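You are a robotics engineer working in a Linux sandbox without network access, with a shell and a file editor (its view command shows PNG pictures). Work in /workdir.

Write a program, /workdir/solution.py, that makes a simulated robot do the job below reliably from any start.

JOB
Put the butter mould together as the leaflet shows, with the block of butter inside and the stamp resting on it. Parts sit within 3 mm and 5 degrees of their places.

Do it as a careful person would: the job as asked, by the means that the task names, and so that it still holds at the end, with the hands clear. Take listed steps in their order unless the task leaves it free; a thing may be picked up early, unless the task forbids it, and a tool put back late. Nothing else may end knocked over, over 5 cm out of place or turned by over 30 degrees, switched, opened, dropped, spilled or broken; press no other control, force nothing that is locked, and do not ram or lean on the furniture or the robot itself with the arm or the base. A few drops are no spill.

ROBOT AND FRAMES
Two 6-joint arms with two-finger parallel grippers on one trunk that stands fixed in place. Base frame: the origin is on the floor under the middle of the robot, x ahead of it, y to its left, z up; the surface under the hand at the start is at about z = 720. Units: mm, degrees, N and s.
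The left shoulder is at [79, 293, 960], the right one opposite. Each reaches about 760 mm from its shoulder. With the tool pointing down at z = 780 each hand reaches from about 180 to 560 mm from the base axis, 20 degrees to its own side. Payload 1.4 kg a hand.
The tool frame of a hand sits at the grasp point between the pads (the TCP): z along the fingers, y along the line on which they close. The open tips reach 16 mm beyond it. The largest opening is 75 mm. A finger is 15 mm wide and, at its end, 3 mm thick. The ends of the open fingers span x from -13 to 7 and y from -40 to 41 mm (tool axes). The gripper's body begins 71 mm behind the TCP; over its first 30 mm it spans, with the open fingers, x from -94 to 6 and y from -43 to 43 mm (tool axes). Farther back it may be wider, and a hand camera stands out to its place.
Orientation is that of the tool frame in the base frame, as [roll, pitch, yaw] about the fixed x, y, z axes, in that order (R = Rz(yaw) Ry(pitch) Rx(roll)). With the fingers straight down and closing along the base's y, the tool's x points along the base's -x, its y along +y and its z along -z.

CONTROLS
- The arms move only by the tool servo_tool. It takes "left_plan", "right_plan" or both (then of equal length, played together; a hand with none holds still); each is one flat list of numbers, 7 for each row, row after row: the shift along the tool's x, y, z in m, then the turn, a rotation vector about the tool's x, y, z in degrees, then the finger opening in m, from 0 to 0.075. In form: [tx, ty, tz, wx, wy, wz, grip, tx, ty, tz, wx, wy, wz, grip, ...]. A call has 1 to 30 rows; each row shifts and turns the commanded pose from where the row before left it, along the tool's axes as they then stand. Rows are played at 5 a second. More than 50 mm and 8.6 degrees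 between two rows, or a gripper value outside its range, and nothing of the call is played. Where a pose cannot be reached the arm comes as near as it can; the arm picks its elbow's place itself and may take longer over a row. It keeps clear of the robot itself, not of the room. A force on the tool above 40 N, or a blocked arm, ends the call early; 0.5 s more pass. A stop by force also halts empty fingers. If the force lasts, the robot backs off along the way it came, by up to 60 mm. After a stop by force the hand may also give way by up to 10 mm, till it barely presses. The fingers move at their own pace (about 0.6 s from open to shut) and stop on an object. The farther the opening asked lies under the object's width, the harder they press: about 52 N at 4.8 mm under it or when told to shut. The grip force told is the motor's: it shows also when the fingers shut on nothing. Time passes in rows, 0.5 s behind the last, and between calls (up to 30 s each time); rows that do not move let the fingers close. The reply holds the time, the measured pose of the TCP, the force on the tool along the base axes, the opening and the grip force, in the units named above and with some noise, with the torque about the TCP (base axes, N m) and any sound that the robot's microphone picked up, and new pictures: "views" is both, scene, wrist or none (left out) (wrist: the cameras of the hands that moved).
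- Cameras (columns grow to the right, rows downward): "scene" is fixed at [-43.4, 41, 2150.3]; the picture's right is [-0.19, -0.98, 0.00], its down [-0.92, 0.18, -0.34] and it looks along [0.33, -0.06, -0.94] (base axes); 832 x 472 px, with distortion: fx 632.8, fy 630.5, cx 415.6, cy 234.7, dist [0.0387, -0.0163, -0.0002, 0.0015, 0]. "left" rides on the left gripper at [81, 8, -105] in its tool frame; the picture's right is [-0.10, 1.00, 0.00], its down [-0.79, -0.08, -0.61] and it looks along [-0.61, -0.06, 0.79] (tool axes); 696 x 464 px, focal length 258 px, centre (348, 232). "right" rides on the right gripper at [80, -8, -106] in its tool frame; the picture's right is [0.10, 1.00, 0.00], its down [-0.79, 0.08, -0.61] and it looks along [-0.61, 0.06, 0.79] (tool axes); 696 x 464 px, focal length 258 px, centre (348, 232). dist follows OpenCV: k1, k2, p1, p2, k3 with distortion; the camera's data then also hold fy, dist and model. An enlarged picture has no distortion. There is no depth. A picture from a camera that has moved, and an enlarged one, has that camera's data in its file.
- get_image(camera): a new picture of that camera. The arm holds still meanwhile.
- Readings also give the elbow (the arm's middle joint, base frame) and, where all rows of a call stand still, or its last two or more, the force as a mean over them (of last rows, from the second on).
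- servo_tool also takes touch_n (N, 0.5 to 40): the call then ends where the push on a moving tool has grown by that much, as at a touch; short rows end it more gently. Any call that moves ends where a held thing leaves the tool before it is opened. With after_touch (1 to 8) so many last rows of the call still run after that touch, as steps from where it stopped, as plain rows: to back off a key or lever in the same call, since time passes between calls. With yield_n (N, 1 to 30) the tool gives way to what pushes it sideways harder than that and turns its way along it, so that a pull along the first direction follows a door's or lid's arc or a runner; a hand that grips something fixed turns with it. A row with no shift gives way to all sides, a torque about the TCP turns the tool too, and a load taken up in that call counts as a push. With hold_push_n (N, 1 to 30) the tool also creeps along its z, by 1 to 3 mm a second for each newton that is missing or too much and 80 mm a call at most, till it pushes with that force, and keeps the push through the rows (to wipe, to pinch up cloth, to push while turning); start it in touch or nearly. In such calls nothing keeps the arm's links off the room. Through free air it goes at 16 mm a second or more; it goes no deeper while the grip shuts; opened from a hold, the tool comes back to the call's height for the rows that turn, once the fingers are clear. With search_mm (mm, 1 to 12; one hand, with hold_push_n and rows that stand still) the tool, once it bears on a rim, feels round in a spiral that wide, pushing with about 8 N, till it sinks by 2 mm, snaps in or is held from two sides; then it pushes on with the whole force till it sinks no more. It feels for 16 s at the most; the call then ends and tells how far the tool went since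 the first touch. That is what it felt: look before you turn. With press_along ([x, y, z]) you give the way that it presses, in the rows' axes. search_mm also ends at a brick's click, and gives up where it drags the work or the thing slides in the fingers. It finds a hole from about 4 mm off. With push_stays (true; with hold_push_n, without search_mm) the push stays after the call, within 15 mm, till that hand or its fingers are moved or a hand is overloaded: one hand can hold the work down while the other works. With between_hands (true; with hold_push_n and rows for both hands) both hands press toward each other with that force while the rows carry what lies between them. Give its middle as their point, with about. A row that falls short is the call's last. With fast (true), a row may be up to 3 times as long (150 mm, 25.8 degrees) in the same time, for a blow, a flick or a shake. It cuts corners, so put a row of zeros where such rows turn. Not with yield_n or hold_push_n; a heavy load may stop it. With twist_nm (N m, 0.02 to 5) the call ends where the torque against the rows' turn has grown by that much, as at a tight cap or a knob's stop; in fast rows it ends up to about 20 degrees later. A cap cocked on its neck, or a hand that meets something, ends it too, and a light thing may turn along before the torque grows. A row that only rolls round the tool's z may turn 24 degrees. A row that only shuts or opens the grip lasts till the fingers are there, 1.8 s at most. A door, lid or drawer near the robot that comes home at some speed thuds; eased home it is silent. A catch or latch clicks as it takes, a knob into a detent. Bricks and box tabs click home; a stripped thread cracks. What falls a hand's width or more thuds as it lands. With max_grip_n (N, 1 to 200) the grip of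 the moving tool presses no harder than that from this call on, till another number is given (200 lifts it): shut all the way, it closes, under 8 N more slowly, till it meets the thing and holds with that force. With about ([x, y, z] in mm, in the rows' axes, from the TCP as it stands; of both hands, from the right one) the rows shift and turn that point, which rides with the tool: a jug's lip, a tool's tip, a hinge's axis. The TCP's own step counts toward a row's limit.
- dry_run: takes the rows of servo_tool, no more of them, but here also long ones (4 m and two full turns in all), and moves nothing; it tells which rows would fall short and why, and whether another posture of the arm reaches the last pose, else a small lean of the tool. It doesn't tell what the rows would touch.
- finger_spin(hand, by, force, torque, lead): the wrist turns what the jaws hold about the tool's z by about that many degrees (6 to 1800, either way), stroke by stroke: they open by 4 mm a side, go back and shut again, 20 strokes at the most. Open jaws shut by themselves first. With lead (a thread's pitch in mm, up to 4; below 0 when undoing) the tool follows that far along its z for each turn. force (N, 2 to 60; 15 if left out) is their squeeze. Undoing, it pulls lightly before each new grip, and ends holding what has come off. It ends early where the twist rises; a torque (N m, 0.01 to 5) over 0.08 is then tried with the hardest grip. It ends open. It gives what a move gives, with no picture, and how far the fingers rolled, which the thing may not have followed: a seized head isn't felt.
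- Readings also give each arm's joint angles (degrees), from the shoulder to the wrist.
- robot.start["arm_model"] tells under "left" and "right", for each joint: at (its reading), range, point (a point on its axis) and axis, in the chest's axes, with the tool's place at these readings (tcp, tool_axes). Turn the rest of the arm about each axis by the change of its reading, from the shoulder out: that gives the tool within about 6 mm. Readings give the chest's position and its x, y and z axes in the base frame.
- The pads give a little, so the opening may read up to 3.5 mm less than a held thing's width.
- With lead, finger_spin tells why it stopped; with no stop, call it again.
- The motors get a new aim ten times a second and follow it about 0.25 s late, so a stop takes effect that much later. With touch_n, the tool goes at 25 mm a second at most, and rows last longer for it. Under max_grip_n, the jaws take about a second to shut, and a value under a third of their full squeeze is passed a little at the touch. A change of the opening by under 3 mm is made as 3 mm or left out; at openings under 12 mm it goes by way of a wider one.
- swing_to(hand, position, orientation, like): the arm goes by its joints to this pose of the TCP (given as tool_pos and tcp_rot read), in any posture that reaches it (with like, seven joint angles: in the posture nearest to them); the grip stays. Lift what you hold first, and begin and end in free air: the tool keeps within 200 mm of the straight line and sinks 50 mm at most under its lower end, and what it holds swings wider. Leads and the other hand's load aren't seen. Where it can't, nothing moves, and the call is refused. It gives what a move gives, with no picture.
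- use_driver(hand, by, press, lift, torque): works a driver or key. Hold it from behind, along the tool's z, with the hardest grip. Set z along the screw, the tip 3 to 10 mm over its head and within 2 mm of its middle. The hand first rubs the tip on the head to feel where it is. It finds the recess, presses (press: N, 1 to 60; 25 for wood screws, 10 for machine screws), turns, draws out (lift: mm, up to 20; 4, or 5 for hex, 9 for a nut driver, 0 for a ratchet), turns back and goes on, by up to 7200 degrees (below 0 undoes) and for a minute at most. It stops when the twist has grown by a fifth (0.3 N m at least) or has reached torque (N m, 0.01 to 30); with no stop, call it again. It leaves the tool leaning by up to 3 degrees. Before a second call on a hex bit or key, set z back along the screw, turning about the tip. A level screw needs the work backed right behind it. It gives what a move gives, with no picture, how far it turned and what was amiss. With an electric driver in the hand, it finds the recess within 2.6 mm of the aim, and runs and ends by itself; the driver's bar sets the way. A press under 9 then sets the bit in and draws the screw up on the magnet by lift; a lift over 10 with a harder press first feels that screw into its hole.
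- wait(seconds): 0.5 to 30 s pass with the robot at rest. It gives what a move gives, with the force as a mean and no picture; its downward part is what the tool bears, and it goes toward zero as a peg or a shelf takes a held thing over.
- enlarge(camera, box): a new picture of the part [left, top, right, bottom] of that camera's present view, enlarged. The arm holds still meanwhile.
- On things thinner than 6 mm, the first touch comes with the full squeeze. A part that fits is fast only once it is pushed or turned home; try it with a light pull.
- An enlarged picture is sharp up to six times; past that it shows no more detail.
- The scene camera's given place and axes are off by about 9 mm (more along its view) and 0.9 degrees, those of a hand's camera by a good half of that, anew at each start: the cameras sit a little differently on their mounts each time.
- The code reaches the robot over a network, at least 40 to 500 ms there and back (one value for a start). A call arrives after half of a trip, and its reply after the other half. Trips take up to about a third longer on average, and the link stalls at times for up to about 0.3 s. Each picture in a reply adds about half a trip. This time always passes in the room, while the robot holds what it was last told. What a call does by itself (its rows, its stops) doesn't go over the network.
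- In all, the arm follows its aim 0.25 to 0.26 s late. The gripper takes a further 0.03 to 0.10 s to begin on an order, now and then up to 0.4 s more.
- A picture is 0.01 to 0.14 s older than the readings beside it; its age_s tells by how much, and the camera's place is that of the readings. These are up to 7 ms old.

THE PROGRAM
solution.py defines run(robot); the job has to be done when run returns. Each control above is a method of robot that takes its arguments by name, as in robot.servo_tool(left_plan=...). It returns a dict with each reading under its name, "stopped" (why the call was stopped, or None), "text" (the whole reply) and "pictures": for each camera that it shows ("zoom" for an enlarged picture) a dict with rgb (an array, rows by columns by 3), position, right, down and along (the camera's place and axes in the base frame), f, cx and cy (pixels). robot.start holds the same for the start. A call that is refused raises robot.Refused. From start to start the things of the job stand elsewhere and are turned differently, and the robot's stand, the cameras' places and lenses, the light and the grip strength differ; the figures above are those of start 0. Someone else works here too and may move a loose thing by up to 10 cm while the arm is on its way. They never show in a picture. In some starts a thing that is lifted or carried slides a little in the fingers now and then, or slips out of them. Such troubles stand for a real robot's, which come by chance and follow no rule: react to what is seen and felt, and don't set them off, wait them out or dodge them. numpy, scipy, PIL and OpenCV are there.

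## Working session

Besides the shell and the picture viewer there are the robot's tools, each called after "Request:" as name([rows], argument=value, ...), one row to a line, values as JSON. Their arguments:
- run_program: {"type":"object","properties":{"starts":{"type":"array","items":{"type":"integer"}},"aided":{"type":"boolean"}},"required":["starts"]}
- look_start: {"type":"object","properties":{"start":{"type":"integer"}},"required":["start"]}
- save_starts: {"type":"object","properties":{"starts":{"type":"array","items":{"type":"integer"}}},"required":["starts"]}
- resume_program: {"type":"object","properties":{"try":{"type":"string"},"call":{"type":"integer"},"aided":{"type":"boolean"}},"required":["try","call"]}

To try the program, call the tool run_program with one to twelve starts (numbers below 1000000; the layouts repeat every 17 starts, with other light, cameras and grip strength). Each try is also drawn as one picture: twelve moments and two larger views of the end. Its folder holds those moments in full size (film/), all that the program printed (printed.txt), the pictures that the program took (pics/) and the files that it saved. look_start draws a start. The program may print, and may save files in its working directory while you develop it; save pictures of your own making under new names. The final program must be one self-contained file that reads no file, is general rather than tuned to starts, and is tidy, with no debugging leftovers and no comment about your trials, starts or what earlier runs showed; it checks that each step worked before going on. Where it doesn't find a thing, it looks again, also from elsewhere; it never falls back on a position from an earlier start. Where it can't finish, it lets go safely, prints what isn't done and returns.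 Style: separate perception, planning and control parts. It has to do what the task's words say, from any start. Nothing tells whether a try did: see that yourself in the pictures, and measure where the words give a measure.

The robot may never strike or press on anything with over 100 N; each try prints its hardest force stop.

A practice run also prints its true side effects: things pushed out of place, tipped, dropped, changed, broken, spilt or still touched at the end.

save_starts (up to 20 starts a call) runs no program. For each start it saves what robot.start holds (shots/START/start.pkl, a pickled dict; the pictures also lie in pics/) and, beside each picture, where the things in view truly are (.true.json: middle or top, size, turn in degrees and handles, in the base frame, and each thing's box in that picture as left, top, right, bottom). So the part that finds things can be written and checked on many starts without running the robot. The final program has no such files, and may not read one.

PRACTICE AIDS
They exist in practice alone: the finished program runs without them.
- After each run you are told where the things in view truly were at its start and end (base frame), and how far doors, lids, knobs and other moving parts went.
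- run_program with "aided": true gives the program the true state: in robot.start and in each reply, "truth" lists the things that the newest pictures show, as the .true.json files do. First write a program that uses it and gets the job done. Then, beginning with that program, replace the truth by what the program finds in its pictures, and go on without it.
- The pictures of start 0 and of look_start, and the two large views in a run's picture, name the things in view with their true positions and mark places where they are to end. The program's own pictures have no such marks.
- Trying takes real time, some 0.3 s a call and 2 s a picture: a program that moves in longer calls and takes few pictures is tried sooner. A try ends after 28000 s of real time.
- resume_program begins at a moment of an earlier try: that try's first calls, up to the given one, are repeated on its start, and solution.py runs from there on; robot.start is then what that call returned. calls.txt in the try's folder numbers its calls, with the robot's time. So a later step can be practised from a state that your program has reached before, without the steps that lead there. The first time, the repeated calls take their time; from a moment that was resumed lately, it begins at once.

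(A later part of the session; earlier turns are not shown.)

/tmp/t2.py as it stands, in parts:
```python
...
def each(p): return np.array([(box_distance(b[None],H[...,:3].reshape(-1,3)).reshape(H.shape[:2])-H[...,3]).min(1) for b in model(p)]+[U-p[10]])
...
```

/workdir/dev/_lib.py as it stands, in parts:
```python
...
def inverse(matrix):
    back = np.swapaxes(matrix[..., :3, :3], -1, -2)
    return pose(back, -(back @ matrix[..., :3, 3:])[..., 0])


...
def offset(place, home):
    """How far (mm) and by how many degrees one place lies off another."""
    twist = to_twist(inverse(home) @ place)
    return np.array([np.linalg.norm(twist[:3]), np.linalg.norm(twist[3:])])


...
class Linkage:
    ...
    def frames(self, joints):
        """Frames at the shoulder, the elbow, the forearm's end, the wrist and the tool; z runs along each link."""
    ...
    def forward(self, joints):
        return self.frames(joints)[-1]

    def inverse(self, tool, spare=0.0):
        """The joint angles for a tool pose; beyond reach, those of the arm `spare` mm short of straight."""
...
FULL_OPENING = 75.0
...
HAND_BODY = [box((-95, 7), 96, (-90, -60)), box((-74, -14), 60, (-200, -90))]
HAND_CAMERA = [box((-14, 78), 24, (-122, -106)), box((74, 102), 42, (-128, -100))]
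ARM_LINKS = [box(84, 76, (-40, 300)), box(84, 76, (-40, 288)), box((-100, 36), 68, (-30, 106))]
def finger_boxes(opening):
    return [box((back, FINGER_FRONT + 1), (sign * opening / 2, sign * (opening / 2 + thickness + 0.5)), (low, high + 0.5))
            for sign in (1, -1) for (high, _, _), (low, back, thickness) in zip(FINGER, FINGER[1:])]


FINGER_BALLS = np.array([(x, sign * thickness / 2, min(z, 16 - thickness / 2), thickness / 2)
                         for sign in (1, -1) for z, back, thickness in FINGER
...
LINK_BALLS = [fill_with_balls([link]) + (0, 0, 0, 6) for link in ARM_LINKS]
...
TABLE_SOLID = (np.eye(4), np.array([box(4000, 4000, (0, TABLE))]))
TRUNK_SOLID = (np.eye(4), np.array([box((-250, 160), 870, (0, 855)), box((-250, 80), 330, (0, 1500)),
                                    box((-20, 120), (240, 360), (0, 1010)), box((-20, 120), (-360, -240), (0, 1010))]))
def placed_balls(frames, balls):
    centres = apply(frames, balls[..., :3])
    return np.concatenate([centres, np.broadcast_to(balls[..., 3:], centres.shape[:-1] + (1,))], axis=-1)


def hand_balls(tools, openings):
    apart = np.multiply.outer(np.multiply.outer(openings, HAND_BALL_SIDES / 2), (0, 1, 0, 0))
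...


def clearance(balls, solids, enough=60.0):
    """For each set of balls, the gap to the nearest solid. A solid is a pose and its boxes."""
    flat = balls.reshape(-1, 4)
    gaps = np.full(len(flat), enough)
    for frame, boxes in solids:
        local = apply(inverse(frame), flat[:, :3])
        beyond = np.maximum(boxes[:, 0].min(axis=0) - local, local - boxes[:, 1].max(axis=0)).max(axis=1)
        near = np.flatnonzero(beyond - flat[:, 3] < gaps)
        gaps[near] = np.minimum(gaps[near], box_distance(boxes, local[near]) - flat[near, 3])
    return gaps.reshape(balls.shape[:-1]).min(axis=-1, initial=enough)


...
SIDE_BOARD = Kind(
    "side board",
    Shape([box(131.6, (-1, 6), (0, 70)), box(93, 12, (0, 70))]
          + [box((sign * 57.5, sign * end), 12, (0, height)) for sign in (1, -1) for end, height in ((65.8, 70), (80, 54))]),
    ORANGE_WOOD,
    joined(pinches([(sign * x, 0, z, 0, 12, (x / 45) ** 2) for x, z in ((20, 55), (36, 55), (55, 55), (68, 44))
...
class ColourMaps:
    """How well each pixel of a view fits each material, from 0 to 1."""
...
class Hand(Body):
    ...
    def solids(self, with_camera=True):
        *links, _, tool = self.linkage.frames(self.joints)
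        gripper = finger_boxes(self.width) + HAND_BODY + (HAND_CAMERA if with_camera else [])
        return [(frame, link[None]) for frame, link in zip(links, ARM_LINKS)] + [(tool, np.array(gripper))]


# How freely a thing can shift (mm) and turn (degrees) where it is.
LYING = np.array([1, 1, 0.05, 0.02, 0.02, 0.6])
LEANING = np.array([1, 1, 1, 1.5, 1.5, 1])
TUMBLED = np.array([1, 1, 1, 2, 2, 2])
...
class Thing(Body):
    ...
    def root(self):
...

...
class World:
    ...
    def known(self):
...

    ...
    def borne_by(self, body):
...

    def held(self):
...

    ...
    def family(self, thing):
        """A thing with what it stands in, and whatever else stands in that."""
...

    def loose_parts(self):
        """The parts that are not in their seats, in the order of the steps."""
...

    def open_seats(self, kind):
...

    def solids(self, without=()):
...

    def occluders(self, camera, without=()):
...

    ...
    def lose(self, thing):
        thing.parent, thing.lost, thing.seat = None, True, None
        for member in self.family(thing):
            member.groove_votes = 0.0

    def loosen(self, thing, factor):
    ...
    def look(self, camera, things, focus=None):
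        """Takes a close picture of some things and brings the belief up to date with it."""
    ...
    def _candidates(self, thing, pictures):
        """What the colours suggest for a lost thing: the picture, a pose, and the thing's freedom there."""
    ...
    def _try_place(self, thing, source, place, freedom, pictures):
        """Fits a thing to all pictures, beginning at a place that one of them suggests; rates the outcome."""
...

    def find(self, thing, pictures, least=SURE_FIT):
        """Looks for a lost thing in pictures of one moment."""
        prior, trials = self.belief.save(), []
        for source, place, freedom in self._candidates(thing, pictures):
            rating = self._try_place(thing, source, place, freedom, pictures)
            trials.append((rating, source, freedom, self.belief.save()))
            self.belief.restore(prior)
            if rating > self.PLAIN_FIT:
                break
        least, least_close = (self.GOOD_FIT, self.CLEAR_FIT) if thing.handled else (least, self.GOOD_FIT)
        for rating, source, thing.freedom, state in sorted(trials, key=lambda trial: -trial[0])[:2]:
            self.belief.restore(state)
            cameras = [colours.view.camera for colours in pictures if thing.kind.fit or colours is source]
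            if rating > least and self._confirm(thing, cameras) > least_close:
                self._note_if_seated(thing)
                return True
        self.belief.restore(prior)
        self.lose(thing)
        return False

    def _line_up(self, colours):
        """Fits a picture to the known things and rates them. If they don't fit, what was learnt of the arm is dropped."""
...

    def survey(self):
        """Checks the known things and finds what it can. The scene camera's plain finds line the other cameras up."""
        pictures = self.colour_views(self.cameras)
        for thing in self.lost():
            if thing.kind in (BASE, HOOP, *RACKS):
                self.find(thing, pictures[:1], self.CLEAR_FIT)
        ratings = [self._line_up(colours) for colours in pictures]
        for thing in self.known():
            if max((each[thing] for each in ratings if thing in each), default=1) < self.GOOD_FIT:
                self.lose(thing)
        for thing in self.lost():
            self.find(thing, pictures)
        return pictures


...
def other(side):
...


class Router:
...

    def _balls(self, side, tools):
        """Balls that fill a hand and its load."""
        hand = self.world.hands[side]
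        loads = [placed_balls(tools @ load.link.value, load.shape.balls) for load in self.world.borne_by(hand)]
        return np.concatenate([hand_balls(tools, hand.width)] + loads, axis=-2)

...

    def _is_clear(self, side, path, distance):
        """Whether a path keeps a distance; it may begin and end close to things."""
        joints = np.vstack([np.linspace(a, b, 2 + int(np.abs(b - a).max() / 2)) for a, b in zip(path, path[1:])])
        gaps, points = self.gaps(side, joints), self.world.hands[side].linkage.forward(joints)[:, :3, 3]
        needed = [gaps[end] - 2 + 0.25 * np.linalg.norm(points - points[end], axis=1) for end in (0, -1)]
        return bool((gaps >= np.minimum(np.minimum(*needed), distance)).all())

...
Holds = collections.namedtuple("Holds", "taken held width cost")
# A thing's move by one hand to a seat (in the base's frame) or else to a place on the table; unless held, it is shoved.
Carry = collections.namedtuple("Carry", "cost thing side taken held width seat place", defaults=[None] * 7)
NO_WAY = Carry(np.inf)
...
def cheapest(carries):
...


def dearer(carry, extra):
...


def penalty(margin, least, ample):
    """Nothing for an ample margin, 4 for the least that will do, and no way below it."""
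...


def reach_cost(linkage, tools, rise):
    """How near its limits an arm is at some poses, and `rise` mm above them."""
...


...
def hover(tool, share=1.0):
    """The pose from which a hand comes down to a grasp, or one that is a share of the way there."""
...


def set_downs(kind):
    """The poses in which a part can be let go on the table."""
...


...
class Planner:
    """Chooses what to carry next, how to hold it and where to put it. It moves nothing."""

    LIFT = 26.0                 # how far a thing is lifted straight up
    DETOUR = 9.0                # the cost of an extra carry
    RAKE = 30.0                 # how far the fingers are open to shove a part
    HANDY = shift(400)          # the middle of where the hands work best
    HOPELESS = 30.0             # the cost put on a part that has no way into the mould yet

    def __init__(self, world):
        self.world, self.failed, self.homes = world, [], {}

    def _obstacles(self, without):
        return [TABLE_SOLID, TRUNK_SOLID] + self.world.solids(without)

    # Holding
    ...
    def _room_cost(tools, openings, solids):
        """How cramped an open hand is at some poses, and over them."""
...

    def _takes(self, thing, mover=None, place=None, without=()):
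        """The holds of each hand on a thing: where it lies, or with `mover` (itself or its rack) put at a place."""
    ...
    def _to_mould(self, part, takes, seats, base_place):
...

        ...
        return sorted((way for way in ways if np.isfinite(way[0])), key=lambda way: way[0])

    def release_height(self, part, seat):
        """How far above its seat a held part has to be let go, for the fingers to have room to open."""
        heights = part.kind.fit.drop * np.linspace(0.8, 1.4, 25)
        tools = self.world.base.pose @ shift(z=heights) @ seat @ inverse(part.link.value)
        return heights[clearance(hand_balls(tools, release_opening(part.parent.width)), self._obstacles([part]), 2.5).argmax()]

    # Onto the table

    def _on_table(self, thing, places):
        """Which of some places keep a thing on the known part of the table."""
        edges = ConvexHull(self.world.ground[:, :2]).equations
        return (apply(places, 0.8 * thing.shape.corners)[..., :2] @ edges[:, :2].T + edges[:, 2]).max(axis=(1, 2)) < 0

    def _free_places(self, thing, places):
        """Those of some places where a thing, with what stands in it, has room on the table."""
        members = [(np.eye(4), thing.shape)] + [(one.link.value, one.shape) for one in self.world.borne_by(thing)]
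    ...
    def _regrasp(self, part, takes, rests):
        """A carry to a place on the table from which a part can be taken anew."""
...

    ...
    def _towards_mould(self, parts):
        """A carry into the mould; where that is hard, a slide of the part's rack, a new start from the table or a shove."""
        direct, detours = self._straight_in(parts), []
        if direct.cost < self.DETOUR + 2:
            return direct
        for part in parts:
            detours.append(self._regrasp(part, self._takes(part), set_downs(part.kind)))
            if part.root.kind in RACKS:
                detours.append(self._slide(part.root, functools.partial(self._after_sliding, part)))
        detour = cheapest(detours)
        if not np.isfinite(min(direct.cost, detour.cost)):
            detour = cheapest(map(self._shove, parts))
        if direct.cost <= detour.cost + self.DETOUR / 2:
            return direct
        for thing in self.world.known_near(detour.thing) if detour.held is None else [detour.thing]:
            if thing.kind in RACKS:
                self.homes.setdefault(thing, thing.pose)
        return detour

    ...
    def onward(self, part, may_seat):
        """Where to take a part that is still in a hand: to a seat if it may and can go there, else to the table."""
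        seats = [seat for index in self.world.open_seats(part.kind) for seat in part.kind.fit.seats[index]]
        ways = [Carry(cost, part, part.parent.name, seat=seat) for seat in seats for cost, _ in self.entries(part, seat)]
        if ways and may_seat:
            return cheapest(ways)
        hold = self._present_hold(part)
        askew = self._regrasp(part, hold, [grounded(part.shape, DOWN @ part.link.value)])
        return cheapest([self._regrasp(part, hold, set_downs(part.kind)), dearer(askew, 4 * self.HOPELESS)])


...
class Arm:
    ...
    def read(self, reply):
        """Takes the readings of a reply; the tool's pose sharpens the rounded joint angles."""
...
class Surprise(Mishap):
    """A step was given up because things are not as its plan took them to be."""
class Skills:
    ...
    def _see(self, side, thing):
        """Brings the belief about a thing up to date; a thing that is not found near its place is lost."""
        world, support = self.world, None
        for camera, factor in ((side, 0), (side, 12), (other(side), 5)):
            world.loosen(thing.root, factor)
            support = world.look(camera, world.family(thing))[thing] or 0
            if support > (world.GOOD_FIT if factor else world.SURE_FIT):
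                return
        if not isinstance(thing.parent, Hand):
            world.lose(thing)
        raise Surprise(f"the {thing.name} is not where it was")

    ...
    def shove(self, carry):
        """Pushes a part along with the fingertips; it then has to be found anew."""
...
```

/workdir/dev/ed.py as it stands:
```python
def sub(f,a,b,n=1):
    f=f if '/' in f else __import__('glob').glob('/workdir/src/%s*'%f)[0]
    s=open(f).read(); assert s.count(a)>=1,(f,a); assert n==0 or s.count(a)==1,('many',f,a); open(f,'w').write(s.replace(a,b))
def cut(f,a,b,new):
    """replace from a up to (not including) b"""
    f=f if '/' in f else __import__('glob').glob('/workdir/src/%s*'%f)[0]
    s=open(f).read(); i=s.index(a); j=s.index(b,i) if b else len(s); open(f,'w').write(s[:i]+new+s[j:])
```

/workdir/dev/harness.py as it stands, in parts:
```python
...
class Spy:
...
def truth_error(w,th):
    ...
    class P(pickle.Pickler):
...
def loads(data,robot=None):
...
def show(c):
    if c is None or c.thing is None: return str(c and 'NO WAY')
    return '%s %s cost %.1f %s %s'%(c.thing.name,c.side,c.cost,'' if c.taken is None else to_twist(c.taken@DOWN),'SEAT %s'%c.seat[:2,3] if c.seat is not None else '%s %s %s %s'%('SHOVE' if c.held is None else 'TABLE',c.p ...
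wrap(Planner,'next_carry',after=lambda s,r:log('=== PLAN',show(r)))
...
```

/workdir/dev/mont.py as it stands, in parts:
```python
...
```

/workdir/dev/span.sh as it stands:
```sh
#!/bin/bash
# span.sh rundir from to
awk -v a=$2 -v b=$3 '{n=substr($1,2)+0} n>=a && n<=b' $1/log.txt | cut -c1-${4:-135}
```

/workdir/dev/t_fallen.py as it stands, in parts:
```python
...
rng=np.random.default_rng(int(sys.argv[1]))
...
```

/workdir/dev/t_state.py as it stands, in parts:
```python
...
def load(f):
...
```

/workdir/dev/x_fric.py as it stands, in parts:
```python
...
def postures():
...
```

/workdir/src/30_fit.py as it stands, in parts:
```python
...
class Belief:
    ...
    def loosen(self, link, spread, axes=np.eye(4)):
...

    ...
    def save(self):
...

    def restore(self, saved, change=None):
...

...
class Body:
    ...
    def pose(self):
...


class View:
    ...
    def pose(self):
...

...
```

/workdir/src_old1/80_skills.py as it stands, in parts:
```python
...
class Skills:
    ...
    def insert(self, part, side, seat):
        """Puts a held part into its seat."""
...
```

```bash
cd /workdir && cat > dev/t_recon.py <<'EOF'
import sys,os; sys.path.insert(0,'/workdir/dev'); os.chdir('/workdir')
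files=[os.path.abspath(f) for f in sys.argv[1:]]
import glob
src='\n\n'.join(open(f).read() for f in sorted(glob.glob('/workdir/src/*.py'))+['dev/harness.py'])
os.makedirs('/tmp/off',exist_ok=True); os.chdir('/tmp/off'); exec(compile(src,'all','exec'))
for f in files:
    w,th,views,STATE['truth']=loads(open(f,'rb').read()); print(f[-25:])
    pics=[ColourMaps(v,w.occluders(v.camera)) for v in views]
    R=[w._line_up(p) for p in pics]
    for th in w.known():
        rated=[e[th] for e in R if th in e]
        if not rated: continue
        prior=w.belief.save(); T=[]; STATE['trials']=[]; e0=truth_error(w,th); t=time.time(); fr0=th.freedom; th.lost=True
        for source,place,fr in w._candidates(th,pics):
            r=w._try_place(th,source,place,fr,pics); T.append((r,truth_error(w,th))); w.belief.restore(prior)
            if r>0.82: break
        th.lost=False; th.freedom=fr0
        T.sort(key=lambda t:-t[0]); print('  %-11s'%th.name,(100*np.array(rated)).round(),'%.0f'%((sum(rated)+.34)/(len(rated)+.5)*100),e0,'->',['%.0f%s'%(100*a,b) for a,b in T[:2]],'%.1fs'%(time.time()-t))
EOF
python3 dev/t_recon.py runs/037_start48/find_066.pkl runs/037_start50/find_393.pkl runs/037_start47/find_537.pkl
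```

```text
/037_start48/find_066.pkl
  base        [69. 78. 61.] 69 (18,33,-0) -> ['82(3,-1,-0)'] 1.0s
  long rack   [74. 80. 69.] 73 (3,0,0) -> ['76(3,0,0)', '63(-9,-4,0)'] 2.5s
  short rack  [90. 84. 93.] 86 (4,-0,0) -> ['86(4,0,0)'] 1.7s
  hoop        [91. 80. 92.] 85 (3,-2,0) -> ['85(3,-2,0)'] 0.8s
  leaflet     [92. 78.] 82  -> ['85'] 0.9s
  butter      [90. 85. 91.] 86 <-15,-33,1> -> ['86<-14,-33,1>'] 0.7s
  stamp       [93. 94.] 88 (4,-2,0) -> ['88(4,-2,0)'] 0.9s
  slab        [89. 81. 80.] 81 (4,-1,-0) -> ['81(4,-1,-0)', '81(3,-0,-0)'] 1.1s
/037_start50/find_393.pkl
  base        [88. 89. 86.] 85 (5,-1,0) -> ['84(5,-1,0)'] 2.3s
  long rack   [72. 91. 72.] 77 (6,-1,0) -> ['80(6,-1,0)', '77(6,-1,0)'] 1.5s
  short rack  [77. 89. 93.] 84 (5,-0,0) -> ['83(5,-0,0)'] 0.7s
  hoop        [91. 82. 92.] 85 (4,-3,-0) -> ['86(4,-3,-0)'] 0.7s
  leaflet     [93. 81.] 83  -> ['85'] 0.9s
  butter      [95. 89. 90.] 88 (4,-1,1) -> ['88(4,-1,0)'] 0.7s
  stamp       [90. 95.] 87 (3,-2,1) -> ['88(3,-2,0)'] 0.8s
  slab        [94. 91. 91.] 88 (5,-1,-1) -> ['87(5,-1,-0)'] 0.7s
/037_start47/find_537.pkl
  base        [81. 82. 77.] 78 (-5,2,0) -> ['79(-5,2,0)', '78(-4,2,0)'] 6.1s
  long rack   [86. 91. 90.] 86 (-3,1,-0) -> ['85(-3,2,-0)'] 0.8s
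  short rack  [87. 85. 90.] 85 (-3,3,-0) -> ['84(-3,3,0)'] 0.8s
  leaflet     [83. 90.] 83  -> ['84'] 0.9s
  slab        [96. 84.] 86 (-5,2,-0) -> ['90(-5,1,-0)'] 0.7s
```

```bash
cd /workdir && python3 - <<'EOF'
import sys; sys.path.insert(0,'dev')
from ed import *
sub('40','''    def find(self, thing, pictures, least=SURE_FIT):''','''    def find(self, thing, pictures, least=0.0):''')
sub('40','''        least, least_close = (self.GOOD_FIT, self.CLEAR_FIT) if thing.handled else (least, self.GOOD_FIT)
''','''        least_afar, least_close = (self.GOOD_FIT, self.CLEAR_FIT) if thing.handled else (self.SURE_FIT, self.GOOD_FIT)
''')
sub('40','''if rating > least and self._confirm''','''if rating > max(least, least_afar) and self._confirm''')
sub('40','''            if max((each[thing] for each in ratings if thing in each), default=1) < self.GOOD_FIT:
                self.lose(thing)
''','''            self._reconsider(thing, pictures, [each[thing] for each in ratings if thing in each] or [1])
''')
sub('40','''    def survey(self):''','''    def _reconsider(self, thing, pictures, ratings):
        """Gives up a place that no picture bears out. One that they bear out only fairly well may yield to a better."""
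        if max(ratings) < self.GOOD_FIT:
            self.lose(thing)
        elif np.mean(ratings) < self.PLAIN_FIT - 0.04:
            freedom, thing.lost = thing.freedom, True
            if not self.find(thing, pictures, np.mean(ratings) + 0.05):
                thing.freedom, thing.lost = freedom, False

    def survey(self):''')
sub('40','''            member.groove_votes = 0.0
''','''            member.groove_votes *= member.seat is not None
''')
sub('80','''        world, support = self.world, None
        for camera, factor in ((side, 0), (side, 12), (other(side), 5)):
            world.loosen(thing.root, factor)
            support = world.look(camera, world.family(thing))[thing] or 0
            if support > (world.GOOD_FIT if factor else world.SURE_FIT):
                return
        if not isinstance(thing.parent, Hand):
            world.lose(thing)
''','''        world, place, held = self.world, thing.root.pose, thing is self.world.held()
        for camera, factor in ((side, 0), (side, 12), (other(side), 5)):
            world.loosen(thing.root, factor)
            support = world.look(camera, world.family(thing))[thing] or 0
            if not held and offset(thing.root.pose, place)[0] > 20:
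                world.lose(thing.root)
                raise Surprise(f"the {thing.root.name} has moved")
            if support > (world.GOOD_FIT if factor else world.SURE_FIT):
                return
        if not held:
            world.lose(thing)
''')
EOF
sh dev/span.sh runs/037_start48 185 250 150 | grep -v grooves | grep -v "B=" | cut -c1-130
```

```text
[186 453s]    look 155 r S=0.82 St=0.79 Sl=0.89 S(5,-2,0) Sl(3,-1,-0)
[187 456s]  > let_go
[191 461s]    look 156 r S=0.99 S(5,-3,0)
[191 461s] === PLAN side board right cost 10.0 [  1.6  11.5  35.  -86.   31.3 -31.3] TABLE [ 382.8 -152.2] [258.8  23.7] x
[195 492s]    look 157 r S=0.98 S(5,-1,0)
[197 494s]    look 158 r S=0.98 S(5,-1,0)
[200 498s]    look 159 r S=1.00 S(5,-1,0)
[204 503s]    look 160 r S=1.00 S(7,-2,1)
[204 503s]  taken, width 69.6 N 60.0 in hand [-1.  -0.2 -0.1  0.1 -0.3 -0.2]
[204 503s]  > deliver
[206 508s]    look 161 r S=1.00 Bu=0.88 S(4,1,-1) Bu<-14,-33,1>
[207 513s]  > let_go
[211 518s]    look 162 r S=0.50 S(-43,-31,52)
[212 518s]    look 163 r S=0.45 S(-43,-31,52)
[213 518s]    look 164 l S=0.43 S(-43,-31,52)
[213 518s] MISHAP the side board is not where it was in deliver
[213 518s]  > rise
[213 518s]  > rise
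[221 526s]    look 168 s S=0.49 S<-12,-31,7>
[221 526s]    look 169 l S=0.26 S<-12,-31,7>
[221 526s]    look 170 r S=0.33 S<-12,-31,7>
[221 526s]    look 171 s S=0.61 S<-13,-30,7>
[221 526s]    look 172 l S=0.29 S<-13,-30,7>
[221 526s]    look 173 r S=0.69 S<-10,-29,5>
[221 526s]    look 174 s S=0.35 S<-12,-31,7>
[221 526s]    look 175 l S=0.28 S<-12,-31,7>
[221 526s]    look 176 r S=0.39 S<-12,-31,7>
[221 526s]    look 177 s S=0.51 S<-12,-31,7>
[221 526s]    look 178 l S=0.77 S<-11,-32,-0>
[221 526s]    look 179 r S=0.87 S<-15,-33,0>
[221 526s]  find side board True [ 427.2 -115.4  748.4] 33 tilt 90 <-15,-33,0>
[221 526s]      ratings Ts62 Ts0 Ts0 Ts0
[221 526s]  survey 182 lost []
[221 526s] === PLAN side board right cost 19.0 [-53.6   8.7  35.  -87.8 -23.5  23.5] TABLE [ 530.8 -434.1] [339.1 172. ] x
[224 556s]    look 183 r S=0.95 S<-14,-32,-0>
[226 558s]    look 184 r S=0.95 S<-14,-32,-0>
[229 563s]    look 185 r S=0.93 S<-14,-32,-0>
[233 568s]    look 186 r S=0.95 S<-13,-32,1>
[233 568s]  taken, width 69.4 N 60.7 in hand [-0.3 -0.6  0.1 -0.  -0.1  0.1]
[233 568s]  > deliver
[236 576s]    look 187 r S=1.00 H=0.99 St=0.97 S(3,-2,1) St(3,-4,0)
[237 579s]  > let_go
[241 584s]    look 188 r S=0.21 S(13,6,0)
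[242 584s]    look 189 r S=0.19 S(13,6,0)
[243 584s]    look 190 l S=0.38 S(14,7,0)
[243 584s] MISHAP the side board is not where it was in deliver
[243 584s]  > rise
[243 584s]  > rise
[250 591s]    look 194 s S=0.96 S(3,-1,0)
[250 591s]    look 195 l S=0.80 S(2,-1,0)
[250 591s]    look 196 r S=0.82 S(2,-1,0)
[250 591s]    look 197 s S=0.74 S(3,-1,4)
[250 591s]    look 198 l S=0.64 S(3,-1,-0)
[250 591s]    look 199 r S=0.58 S(3,-1,-0)
[250 591s]    look 200 s S=0.76 S(3,-1,-0)
[250 591s]    look 201 l S=0.65 S(3,-1,-0)
[250 591s]    look 202 r S=0.72 S(3,-1,-0)
[250 591s]    look 203 s S=0.88 S(3,-1,1)
[250 591s]    look 204 l S=0.84 S(2,-1,-0)
[250 591s]    look 205 r S=0.87 S(2,-1,0)
[250 591s]  find side board True [ 496.7 -491.   726.2] 63 tilt 90 (2,-1,0)
[250 591s]      ratings Tr80 Tr71 Tr85
[250 591s]  survey 208 lost []
[250 591s] === PLAN side board right cost 6.4 [ 48.4 -16.7  35.   87.8  23.5  23.5] TABLE [ 416.5 -512.2] [111.  106.6] x
```

```bash
cd /workdir && d=runs/037_start48; python3 dev/mont.py /tmp/m.jpg 4 0.58 $d/ov_15[56].jpg $d/ov_16[124].jpg $d/ov_18[78].jpg $d/ov_190.jpg; grep -h "left the fingers\|TEST\|left the tool" runs/0[23]*/log.txt | wc -l; for d in runs/02[2-9]* runs/03*; do n=$(grep -c "left the tool" $d/log.txt 2>/dev/null); [ "$n" != 0 ] && echo "$d $(grep -E 'left the tool|left the fingers|TEST' $d/log.txt | cut -c1-60 | sed 's/servo_tool stopped in//' | tr '\n' '|')"; done 2>/dev/null | cut -c1-420
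```

```text
114
runs/022_start10 [302 598s] STOP  row 9 (left hand): the|[302 598s] MISHAP the left arm was stopped: stopped in row 9|[303 603s] MISHAP the butter left the fingers in rise|
runs/022_start4 [235 461s] STOP  row 7 (right hand): th|[235 461s] MISHAP the hoop left the fingers in travel|
runs/022_start9 [45 109s] STOP  row 17 (left hand): the|[45 109s] MISHAP the side board left the fingers in travel|
runs/023_start1 [36 65s] STOP  row 4 (left hand): the h|[36 65s] MISHAP the side board left the fingers in travel|
runs/023_start10 [252 480s] STOP  row 26 (left hand): th|[252 480s] MISHAP the butter left the fingers in travel|
runs/023_start11 [79 245s] STOP  row 5 (left hand): the |[79 245s] MISHAP the side board left the fingers in travel|[187 500s] STOP  row 1 (right hand): th|[187 500s] MISHAP the side board left the fingers in rise|
runs/023_start3 [241 432s] STOP  row 5 (right hand): th|[241 432s] MISHAP the hoop left the fingers in travel|[273 490s] STOP  row 1 (right hand): th|[273 490s] MISHAP the hoop left the fingers in travel|[345 621s] STOP  row 6 (right hand): th|[345 621s] MISHAP the butter left the fingers in travel|[423 748s] STOP  row 7 (right hand): th|[423 748s] MISHAP the stamp left the fingers in travel|
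runs/026_start0 [41 57s] STOP  row 1 (right hand): the |[43 60s] STOP  row 1 (right hand): the |
runs/026_start10 [39 56s] STOP  row 1 (right hand): the |[41 58s] STOP  row 1 (right hand): the |[45 62s] STOP  row 1 (right hand): the |
runs/026_start5 [41 56s] STOP  row 1 (right hand): the |[57 74s] STOP  row 1 (right hand): the |[59 76s] STOP  row 1 (right hand): the |
runs/027_start0 
runs/027_start11 
runs/028_start10 [37 52s] STOP  row 1 (right hand): the |[43 59s] STOP  row 1 (right hand): the |[49 66s] STOP  row 1 (right hand): the |[55 73s] STOP  row 1 (right hand): the |[61 80s] STOP  row 1 (right hand): the |[65 84s] STOP  row 1 (right hand): the |
runs/028_start5 [37 48s] STOP  row 1 (right hand): the |[39 50s] STOP  row 1 (right hand): the |[45 56s] STOP  row 1 (right hand): the |[51 63s] STOP  row 1 (right hand): the |[53 65s] STOP  row 1 (right hand): the |
runs/029_start0 [31 43s] STOP  row 2 (right hand): the |[33 45s] STOP  row 3 (right hand): the |[36 49s] STOP  row 2 (right hand): the |[41 56s] STOP  row 1 (right hand): the |
runs/029_start10 [63 91s] STOP  row 3 (right hand): the |
runs/029_start11 [53 68s] STOP  row 3 (right hand): the |
runs/030_start0 [45 71s] STOP  row 1 (right hand): the |
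runs/031_start0 [39 57s] STOP  row 3 (right hand): the |
runs/031_start17 [39 60s] STOP  row 3 (right hand): the |
runs/032_start0 [28 42s] STOP  row 3 (right hand): the |[31 48s] STOP  row 2 (right hand): the |[33 51s] STOP  row 2 (right hand): the |[43 72s] STOP  row 3 (right hand): the |[46 79s] STOP  row 2 (right hand): the |[58 101s] STOP  row 2 (right hand): the|[61 109s] STOP  row 2 (right hand): the|[63 113s] STOP  row 2 (right hand): the|
runs/032_start11 [49 76s] STOP  row 2 (right hand): the |[54 86s] STOP  row 3 (right hand): the |[67 113s] STOP  row 3 (right hand): the|
runs/032_start17 [31 48s] STOP  row 3 (right hand): the |[33 52s] STOP  row 3 (right hand): the |
runs/032_start21 [37 67s] STOP  row 3 (right hand): the |[39 71s] STOP  row 2 (right hand): the |[42 78s] STOP  row 3 (right hand): the |[49 93s] STOP  row 2 (right hand): the |[59 115s] STOP  row 3 (right hand): the|
runs/032_start26 [29 45s] STOP  row 3 (right hand): the |[42 69s] STOP  row 3 (right hand): the |
runs/033_start0 
runs/033_start11 
runs/033_start26 
runs/034_start10 
runs/034_start15 
runs/035_start2 
runs/037_start45 [126 281s] TEST DROP at row 12 of 26|[129 288s] MISHAP the side board left the fingers in travel|[376 733s] TEST DROP at row 9 of 16|[379 739s] MISHAP the end board left the fingers in travel|[485 912s] TEST DROP at row 11 of 29|[488 919s] MISHAP the butter left the fingers in travel|[551 1007s] TEST DROP at row 7 of 28|[552 1009s] STOP  row 5 (right hand): t|[554 1014s] MISHAP the stamp left the fin
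runs/037_start48 [58 114s] TEST DROP at row 15 of 45|[61 122s] MISHAP the side board left the fingers in travel|[83 178s] STOP  row 5 (right hand): the|[83 178s] MISHAP the side board left the fingers in travel|
```

View /tmp/m.jpg

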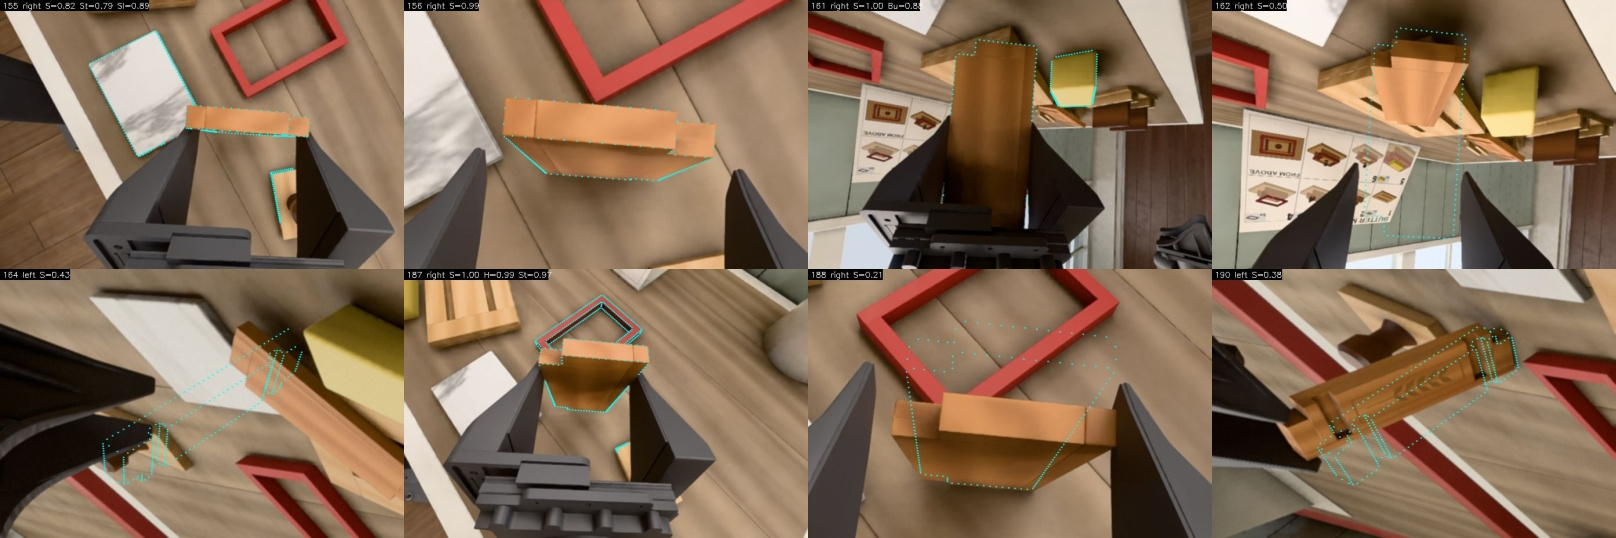

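```bash
cd /workdir && python3 - <<'EOF'
import sys; sys.path.insert(0,'dev')
from ed import *
sub('24','''FINGER_BALLS = np.array(''','''def arm_solids(linkage, joints, opening, with_camera=True):
    *links, _, tool = linkage.frames(joints)
    gripper = finger_boxes(opening) + HAND_BODY + (HAND_CAMERA if with_camera else [])
    return [(frame, link[None]) for frame, link in zip(links, ARM_LINKS)] + [(tool, np.array(gripper))]


FINGER_BALLS = np.array(''')
cut('40','''        *links, _, tool = self.linkage.frames(self.joints)''','''

# How freely''','''        return arm_solids(self.linkage, self.joints, self.width, with_camera)
''')
sub('25','''def clearance(''','''def arm_balls(linkage, joints, opening):
    *links, _, tools = linkage.frames(joints)
    return np.concatenate([hand_balls(tools, opening)] + [placed_balls(*pair) for pair in zip(links, LINK_BALLS)], axis=-2)


def clearance(''')
cut('60','''    def _balls(self''','''    def _is_clear''','''    def _with_load(self, side, tools, balls):
        """Adds the balls that fill a hand's load."""
        loads = [placed_balls(tools @ load.link.value, load.shape.balls) for load in self.world.borne_by(self.world.hands[side])]
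        return np.concatenate([balls] + loads, axis=-2)

    def _balls(self, side, tools):
        return self._with_load(side, tools, hand_balls(tools, self.world.hands[side].width))

    def gaps(self, side, joints):
        """The room round an arm and its load in some postures."""
        hand = self.world.hands[side]
        tools = hand.linkage.forward(joints)
        whole = self._with_load(side, tools, arm_balls(hand.linkage, joints, hand.width))
        return np.min([clearance(self._balls(side, tools), [TRUNK_SOLID]),
                       clearance(whole, self.world.hands[other(side)].solids(), 85) - 25,
                       clearance(whole, [TABLE_SOLID] + self.world.solids(self.world.borne_by(hand)))], axis=0)

''')
sub('62','''# A thing's move by one hand to a seat (in the base's frame) or else to a place on the table; unless held, it is shoved.
Carry = collections.namedtuple("Carry", "cost thing side taken held width seat place", defaults=[None] * 7)''','''# A thing's move by one hand to a seat (in the base's frame) or else to a place; unless held, it is shoved. The place is
# on the table, or in the air if the other hand's carry is the sequel.
Carry = collections.namedtuple("Carry", "cost thing side taken held width seat place sequel", defaults=[None] * 8)''')
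sub('62','''    # Onto the table
''','''    # From hand to hand

    def _meeting_cost(self, carry):
        """How cramped two arms are, among things and with each other, as a part passes from one to the other."""
        part, sequel, obstacles = carry.thing, carry.sequel, self._obstacles([carry.thing])
        giver, taker = (self.world.hands[one.side].linkage for one in (carry, sequel))
        giving, taking, opening = carry.place @ carry.held, carry.place @ sequel.taken, sequel.width + part.kind.play
        apart = clearance(arm_balls(taker, taker.inverse(np.array([taking, hover(taking)])), opening),
                          arm_solids(giver, giver.inverse(giving), FULL_OPENING))
        offered = np.vstack([hand_balls(giving, FULL_OPENING), placed_balls(carry.place, part.shape.balls)])
        return (penalty(apart.min(), 30, 55) + penalty(clearance(offered, obstacles), 25, 50)
                + self._room_cost(taking[None], opening[None], obstacles + [(carry.place, part.shape.solid)])[0])

    def _hand_overs(self, part, side, holds, count=40000):
        """Carries by one hand to poses in the air, from where the other takes a part on into the mould."""
        world, seats = self.world, self.world.open_seats(part.kind)
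        seconds = (Holds(tools[:1], tools[:1], width[None], cost[None]) for tools, width, cost in zip(*part.kind.grasps))
        sequels = [self._to_mould(part, {other(side): second}, seats, world.base.pose) for second in seconds]
        places = pose(Rotation.random(count, world.rng).as_matrix(), world.rng.normal(self.MEETING, (50, 80, 30), (count, 3)))
        costs, picks = np.zeros(count), []
        for name, tools, prices in ((side, holds.held, holds.cost),
                                    (other(side), part.kind.grasps.tools[:, 0], np.array(list(map(cost_of, sequels))))):
            picks.append(world.rng.choice(np.argsort(prices)[:np.clip(np.isfinite(prices).sum(), 1, 60)], count))
            costs += prices[picks[-1]] + reach_cost(world.hands[name].linkage, places @ tools[picks[-1]], self.LIFT)
        for cost, place, i, j in sorted(zip(costs, places, *picks), key=lambda trial: trial[0])[:min(300, np.isfinite(costs).sum())]:
            carry = Carry(cost, part, side, holds.taken[i], holds.held[i], holds.width[i], place=place, sequel=sequels[j])
            yield dearer(carry, self._meeting_cost(carry))

    def _hand_over(self, part, takes):
        """The best carry from hand to hand. Only a side board is long enough; on its end it would stand less safely."""
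        if part.kind is not SIDE_BOARD:
            return NO_WAY
        return dearer(cheapest(carry for pair in takes.items() for carry in self._hand_overs(part, *pair)), -self.DETOUR / 2)

    # Onto the table
''')
sub('62','''    HOPELESS = 30.0 ''','''    MEETING = (400, 0, 910)     # about where they pass a part from one to the other
    HOPELESS = 30.0 ''')
sub('62','''            detours.append(self._regrasp(part, self._takes(part), set_downs(part.kind)))
''','''            takes = self._takes(part)
            detours += [self._regrasp(part, takes, set_downs(part.kind)), self._hand_over(part, takes)]
''')
sub('62','''        return cheapest([self._regrasp(part, hold, set_downs(part.kind)), dearer(askew, 4 * self.HOPELESS)])''','''        return cheapest([self._regrasp(part, hold, set_downs(part.kind)), dearer(askew, 4 * self.HOPELESS),
                         self._hand_over(part, hold) if may_seat else NO_WAY])''')
sub('62','''a slide of the part's rack, a new start from the table or a shove."""''','''a slide of the part's rack, a change of hold or a shove."""''')
sub('dev/harness.py','''offset(c.place,c.thing.pose),'xyz'[np.abs(c.place[2,:3]).argmax()]))''','''offset(c.place,c.thing.pose),'xyz'[np.abs(c.place[2,:3]).argmax()]))+(' THEN '+show(c.sequel) if c.sequel else '')''')
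EOF
cat > dev/t_hand.py <<'EOF'
from t_state import *
for f in sys.argv[1:]:
    job=load('/workdir/'+f); w=job.world; P=job.planner
    for p in w.loose_parts()[:2]:
        if p.kind is not SIDE_BOARD or p.parent is not None or p.lost: continue
        print(f,p.pose[:3,3],p.pose[2,:3].round(2)); t=time.time(); takes=P._takes(p); c=P._hand_over(p,takes); print('  ',show(c),'%.1fs'%(time.time()-t))
        if c.sequel: print('   meet',P._meeting_cost(c),c.place[:3,3],w.hands[c.side].linkage.inverse(c.place@c.held),w.hands[c.sequel.side].linkage.inverse(c.place@c.sequel.held))
        t=time.time(); c=P._regrasp(p,takes,set_downs(p.kind)); print('  ',show(c),'%.1fs'%(time.time()-t))
EOF
cat dev/t_fallen.py; cd dev; python3 t_hand.py runs/037_start47/state_105.pkl runs/037_start47/state_178.pkl runs/037_start50/state_187.pkl
```

```text
from offline import *
rng=np.random.default_rng(int(sys.argv[1]))
def describe(c):
    if c.thing is None: return 'NO WAY'
    s='%s%s %.0f'%('' if c.thing.kind.fit else c.thing.name,c.side[0],c.cost)
    return s+(' SEAT' if c.place is None else '(%s)'%'xyz'[np.abs(c.place[2,:3]).argmax()])
for n in map(int,sys.argv[1:]):
    R,arms,w,cal=parked(n); w.survey(); w.note_ground(); P=Planner(w); Planner._base_slide=lambda s:None
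    for part in w.loose_parts():
        kind=part.kind; seat=kind.fit.seats[w.open_seats(kind)[0]][0]
        if len(w.open_seats(kind))==1:
          for trial in range(2):
            rests=kind.rests[1:3] or kind.rests
            places=P._places_round(shift(450,150 if kind in STEPS[:2] else -200),(60,80,180),400)@rests[rng.integers(len(rests))]
            pl=P._free_places(part,places)
            if not len(pl): continue
            w.put(part,None,pl[0],LYING); o=[]; t=time.time()
            if kind.reversible and part.pose[:3,2]@(-0.5,0,1)<0: w.turn_over(part,'y',180)
            for _ in range(6):
                c=P.next_carry(); o.append(describe(c))
                if c.place is None: break
                w.put(part,None,c.place,LYING)
            print(n,kind.name,pl[0][:2,3].round(),'%.0f'%heading(pl[0]),' > '.join(o),'%.0fs'%(time.time()-t),flush=True)
        w.put_in_seat(part,seat)
runs/037_start47/state_105.pkl [671.8 -29.3 744.1] [-0.2 -1.   0. ]Traceback (most recent call last):
  File "/workdir/dev/t_hand.py", line 6, in <module>
    print(f,p.pose[:3,3],p.pose[2,:3].round(2)); t=time.time(); takes=P._takes(p); c=P._hand_over(p,takes); print('  ',show(c),'%.1fs'%(time.time()-t))
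                                                                                     ~~~~~~~~~~~~^^^^^^^^^
  File "/workdir/dev/_lib.py", line 1742, in _hand_over
    return dearer(cheapest(carry for pair in takes.items() for carry in self._hand_overs(part, *pair)), -self.DETOUR / 2)
                  ~~~~~~~~^^^^^^^^^^^^^^^^^^^^^^^^^^^^^^^^^^^^^^^^^^^^^^^^^^^^^^^^^^^^^^^^^^^^^^^^^^^^
  File "/workdir/dev/_lib.py", line 1525, in cheapest
    return min(carries, key=cost_of, default=NO_WAY)
  File "/workdir/dev/_lib.py", line 1742, in <genexpr>
    return dearer(cheapest(carry for pair in takes.items() for carry in self._hand_overs(part, *pair)), -self.DETOUR / 2)
                                                                        ~~~~~~~~~~~~~~~~^^^^^^^^^^^^^
  File "/workdir/dev/_lib.py", line 1727, in _hand_overs
    sequels = [self._to_mould(part, {other(side): second}, seats, world.base.pose) for second in seconds]
               ~~~~~~~~~~~~~~^^^^^^^^^^^^^^^^^^^^^^^^^^^^^^^^^^^^^^^^^^^^^^^^^^^^^
  File "/workdir/dev/_lib.py", line 1676, in _to_mould
    return cheapest(self._deliver(part, takes, base_place @ shift(z=fit.drop) @ seat, fit.rim + 6 - fit.drop,
                                  cramped, obstacles, (6.0, 22.0))._replace(seat=seat)
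                    for index in seats for seat, cramped in zip(fit.seats[index], seat_costs(part.kind, index)))
  File "/workdir/dev/_lib.py", line 1525, in cheapest
    return min(carries, key=cost_of, default=NO_WAY)
  File "/workdir/dev/_lib.py", line 1676, in <genexpr>
    return cheapest(self._deliver(part, takes, base_place @ shift(z=fit.drop) @ seat, fit.rim + 6 - fit.drop,
                    ~~~~~~~~~~~~~^^^^^^^^^^^^^^^^^^^^^^^^^^^^^^^^^^^^^^^^^^^^^^^^^^^^^^^^^^^^^^^^^^^^^^^^^^^^
                                  cramped, obstacles, (6.0, 22.0))._replace(seat=seat)
                                  ^^^^^^^^^^^^^^^^^^^^^^^^^^^^^^^^
  File "/workdir/dev/_lib.py", line 1663, in _deliver
    costs = costs + reach_cost(self.world.hands[side].linkage, place @ holds.held[usable], rise)
                                                                       ~~~~~~~~~~^^^^^^^^
IndexError: index 1 is out of bounds for axis 0 with size 1
```

```bash
cd /workdir && python3 - <<'EOF'
import sys; sys.path.insert(0,'dev')
from ed import *
cut('62','''    def _hand_overs(''','''    def _hand_over(''','''    def _hand_overs(self, part, side, holds, count=40000):
        """Carries by one hand to poses in the air, from where the other takes a part on into the mould."""
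        world, seats, grasps = self.world, self.world.open_seats(part.kind), part.kind.grasps
        seconds = Holds(grasps.tools[:, 0], grasps.tools[:, 0], grasps.width, grasps.cost)
        sequels = [self._to_mould(part, {other(side): seconds._replace(cost=only_one)}, seats, world.base.pose)
                   for only_one in np.where(np.eye(len(grasps.cost)), grasps.cost, np.inf)]
        places = pose(Rotation.random(count, world.rng).as_matrix(), world.rng.normal(self.MEETING, (50, 80, 30), (count, 3)))
        costs, picks = np.zeros(count), []
        for name, each in ((side, holds), (other(side), seconds._replace(cost=np.array(list(map(cost_of, sequels)))))):
            picks.append(world.rng.choice(np.argsort(each.cost)[:np.clip(np.isfinite(each.cost).sum(), 1, 60)], count))
            costs += each.cost[picks[-1]] + reach_cost(world.hands[name].linkage, places @ each.held[picks[-1]], self.LIFT)
        for best in np.argsort(costs)[:min(300, np.isfinite(costs).sum())]:
            first, second = picks[0][best], picks[1][best]
            carry = Carry(costs[best], part, side, holds.taken[first], holds.held[first], holds.width[first],
                          place=places[best], sequel=sequels[second])
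            yield dearer(carry, self._meeting_cost(carry))

''')
EOF
cd dev; python3 t_hand.py runs/037_start47/state_105.pkl runs/037_start47/state_178.pkl runs/037_start50/state_187.pkl
```

```text
runs/037_start47/state_105.pkl [671.8 -29.3 744.1] [-0.2 -1.   0. ]
   side board right cost 4.7 [  53.6  -13.7   34.7  -28.1  114.6 -105. ] TABLE [343.5 -14.2] [379.6 106.5] z THEN side board left cost 2.4 [-42.2   0.   57.7   0.  -40.    0. ] SEAT [ 0.  33.5] 2.3s
   meet 0.0 [343.5 -14.2 934.1] [ 62.2  -7.3 154.9 -38.1 123.2 -93. ] [ 23.3   8.4 109.6  34.5  34.  -49.5]
   side board right cost 7.5 [   6.2   -7.7   35.   -37.9  104.1 -104.1] TABLE [ 544.9 -319.5] [321.6 145.8] x 4.5s
runs/037_start47/state_105.pkl [722.2 -58.6 733.2] [ 0.   1.  -0.1]
   NO WAY 1.4s
   NO WAY 0.3s
runs/037_start47/state_178.pkl [722.9 -58.8 731.8] [-0.  -1.  -0.1]
   side board right cost 6.7 [ 54.5 -11.6  34.9 -43.2 101.  -92.6] TABLE [385.3  92.8] [407.3 114.3] z THEN side board left cost 1.6 [-41.6   0.   58.7   0.  -30.    0. ] SEAT [ 0.  33.5] 1.4s
   meet 0.0 [385.3  92.8 902. ] [ 37.8  27.4 142.6 -74.4  55.1 -86.5] [ 20.1  11.4  97.4  55.6  63.8 -41.5]
   side board right cost 12.4 [ 54.5 -11.6  34.9 -43.2 101.  -92.6] TABLE [ 611.5 -270.3] [248.5 150.3] x 5.3s
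runs/037_start50/state_187.pkl [507.1 152.4 756.3] [-0.  -0.9 -0.3]
   side board right cost 3.3 [ 54.2  -7.7  34.8 -36.  108.  -98.9] TABLE [342.1 -55.8] [309.3  83. ] z THEN side board left cost 1.6 [-41.6   0.   58.7   0.  -30.    0. ] SEAT [ 0.  33.5] 1.6s
   meet 0.0 [342.1 -55.8 914.7] [ 27.2 -12.9 140.3   4.8  62.1 -94. ] [ 27.7  32.9  79.7  58.7  35.  -30.1]
   side board right cost 8.3 [ 54.2  -7.7  34.8 -36.  108.  -98.9] TABLE [ 591.7 -230.9] [394.9 158.6] x 4.5s
```

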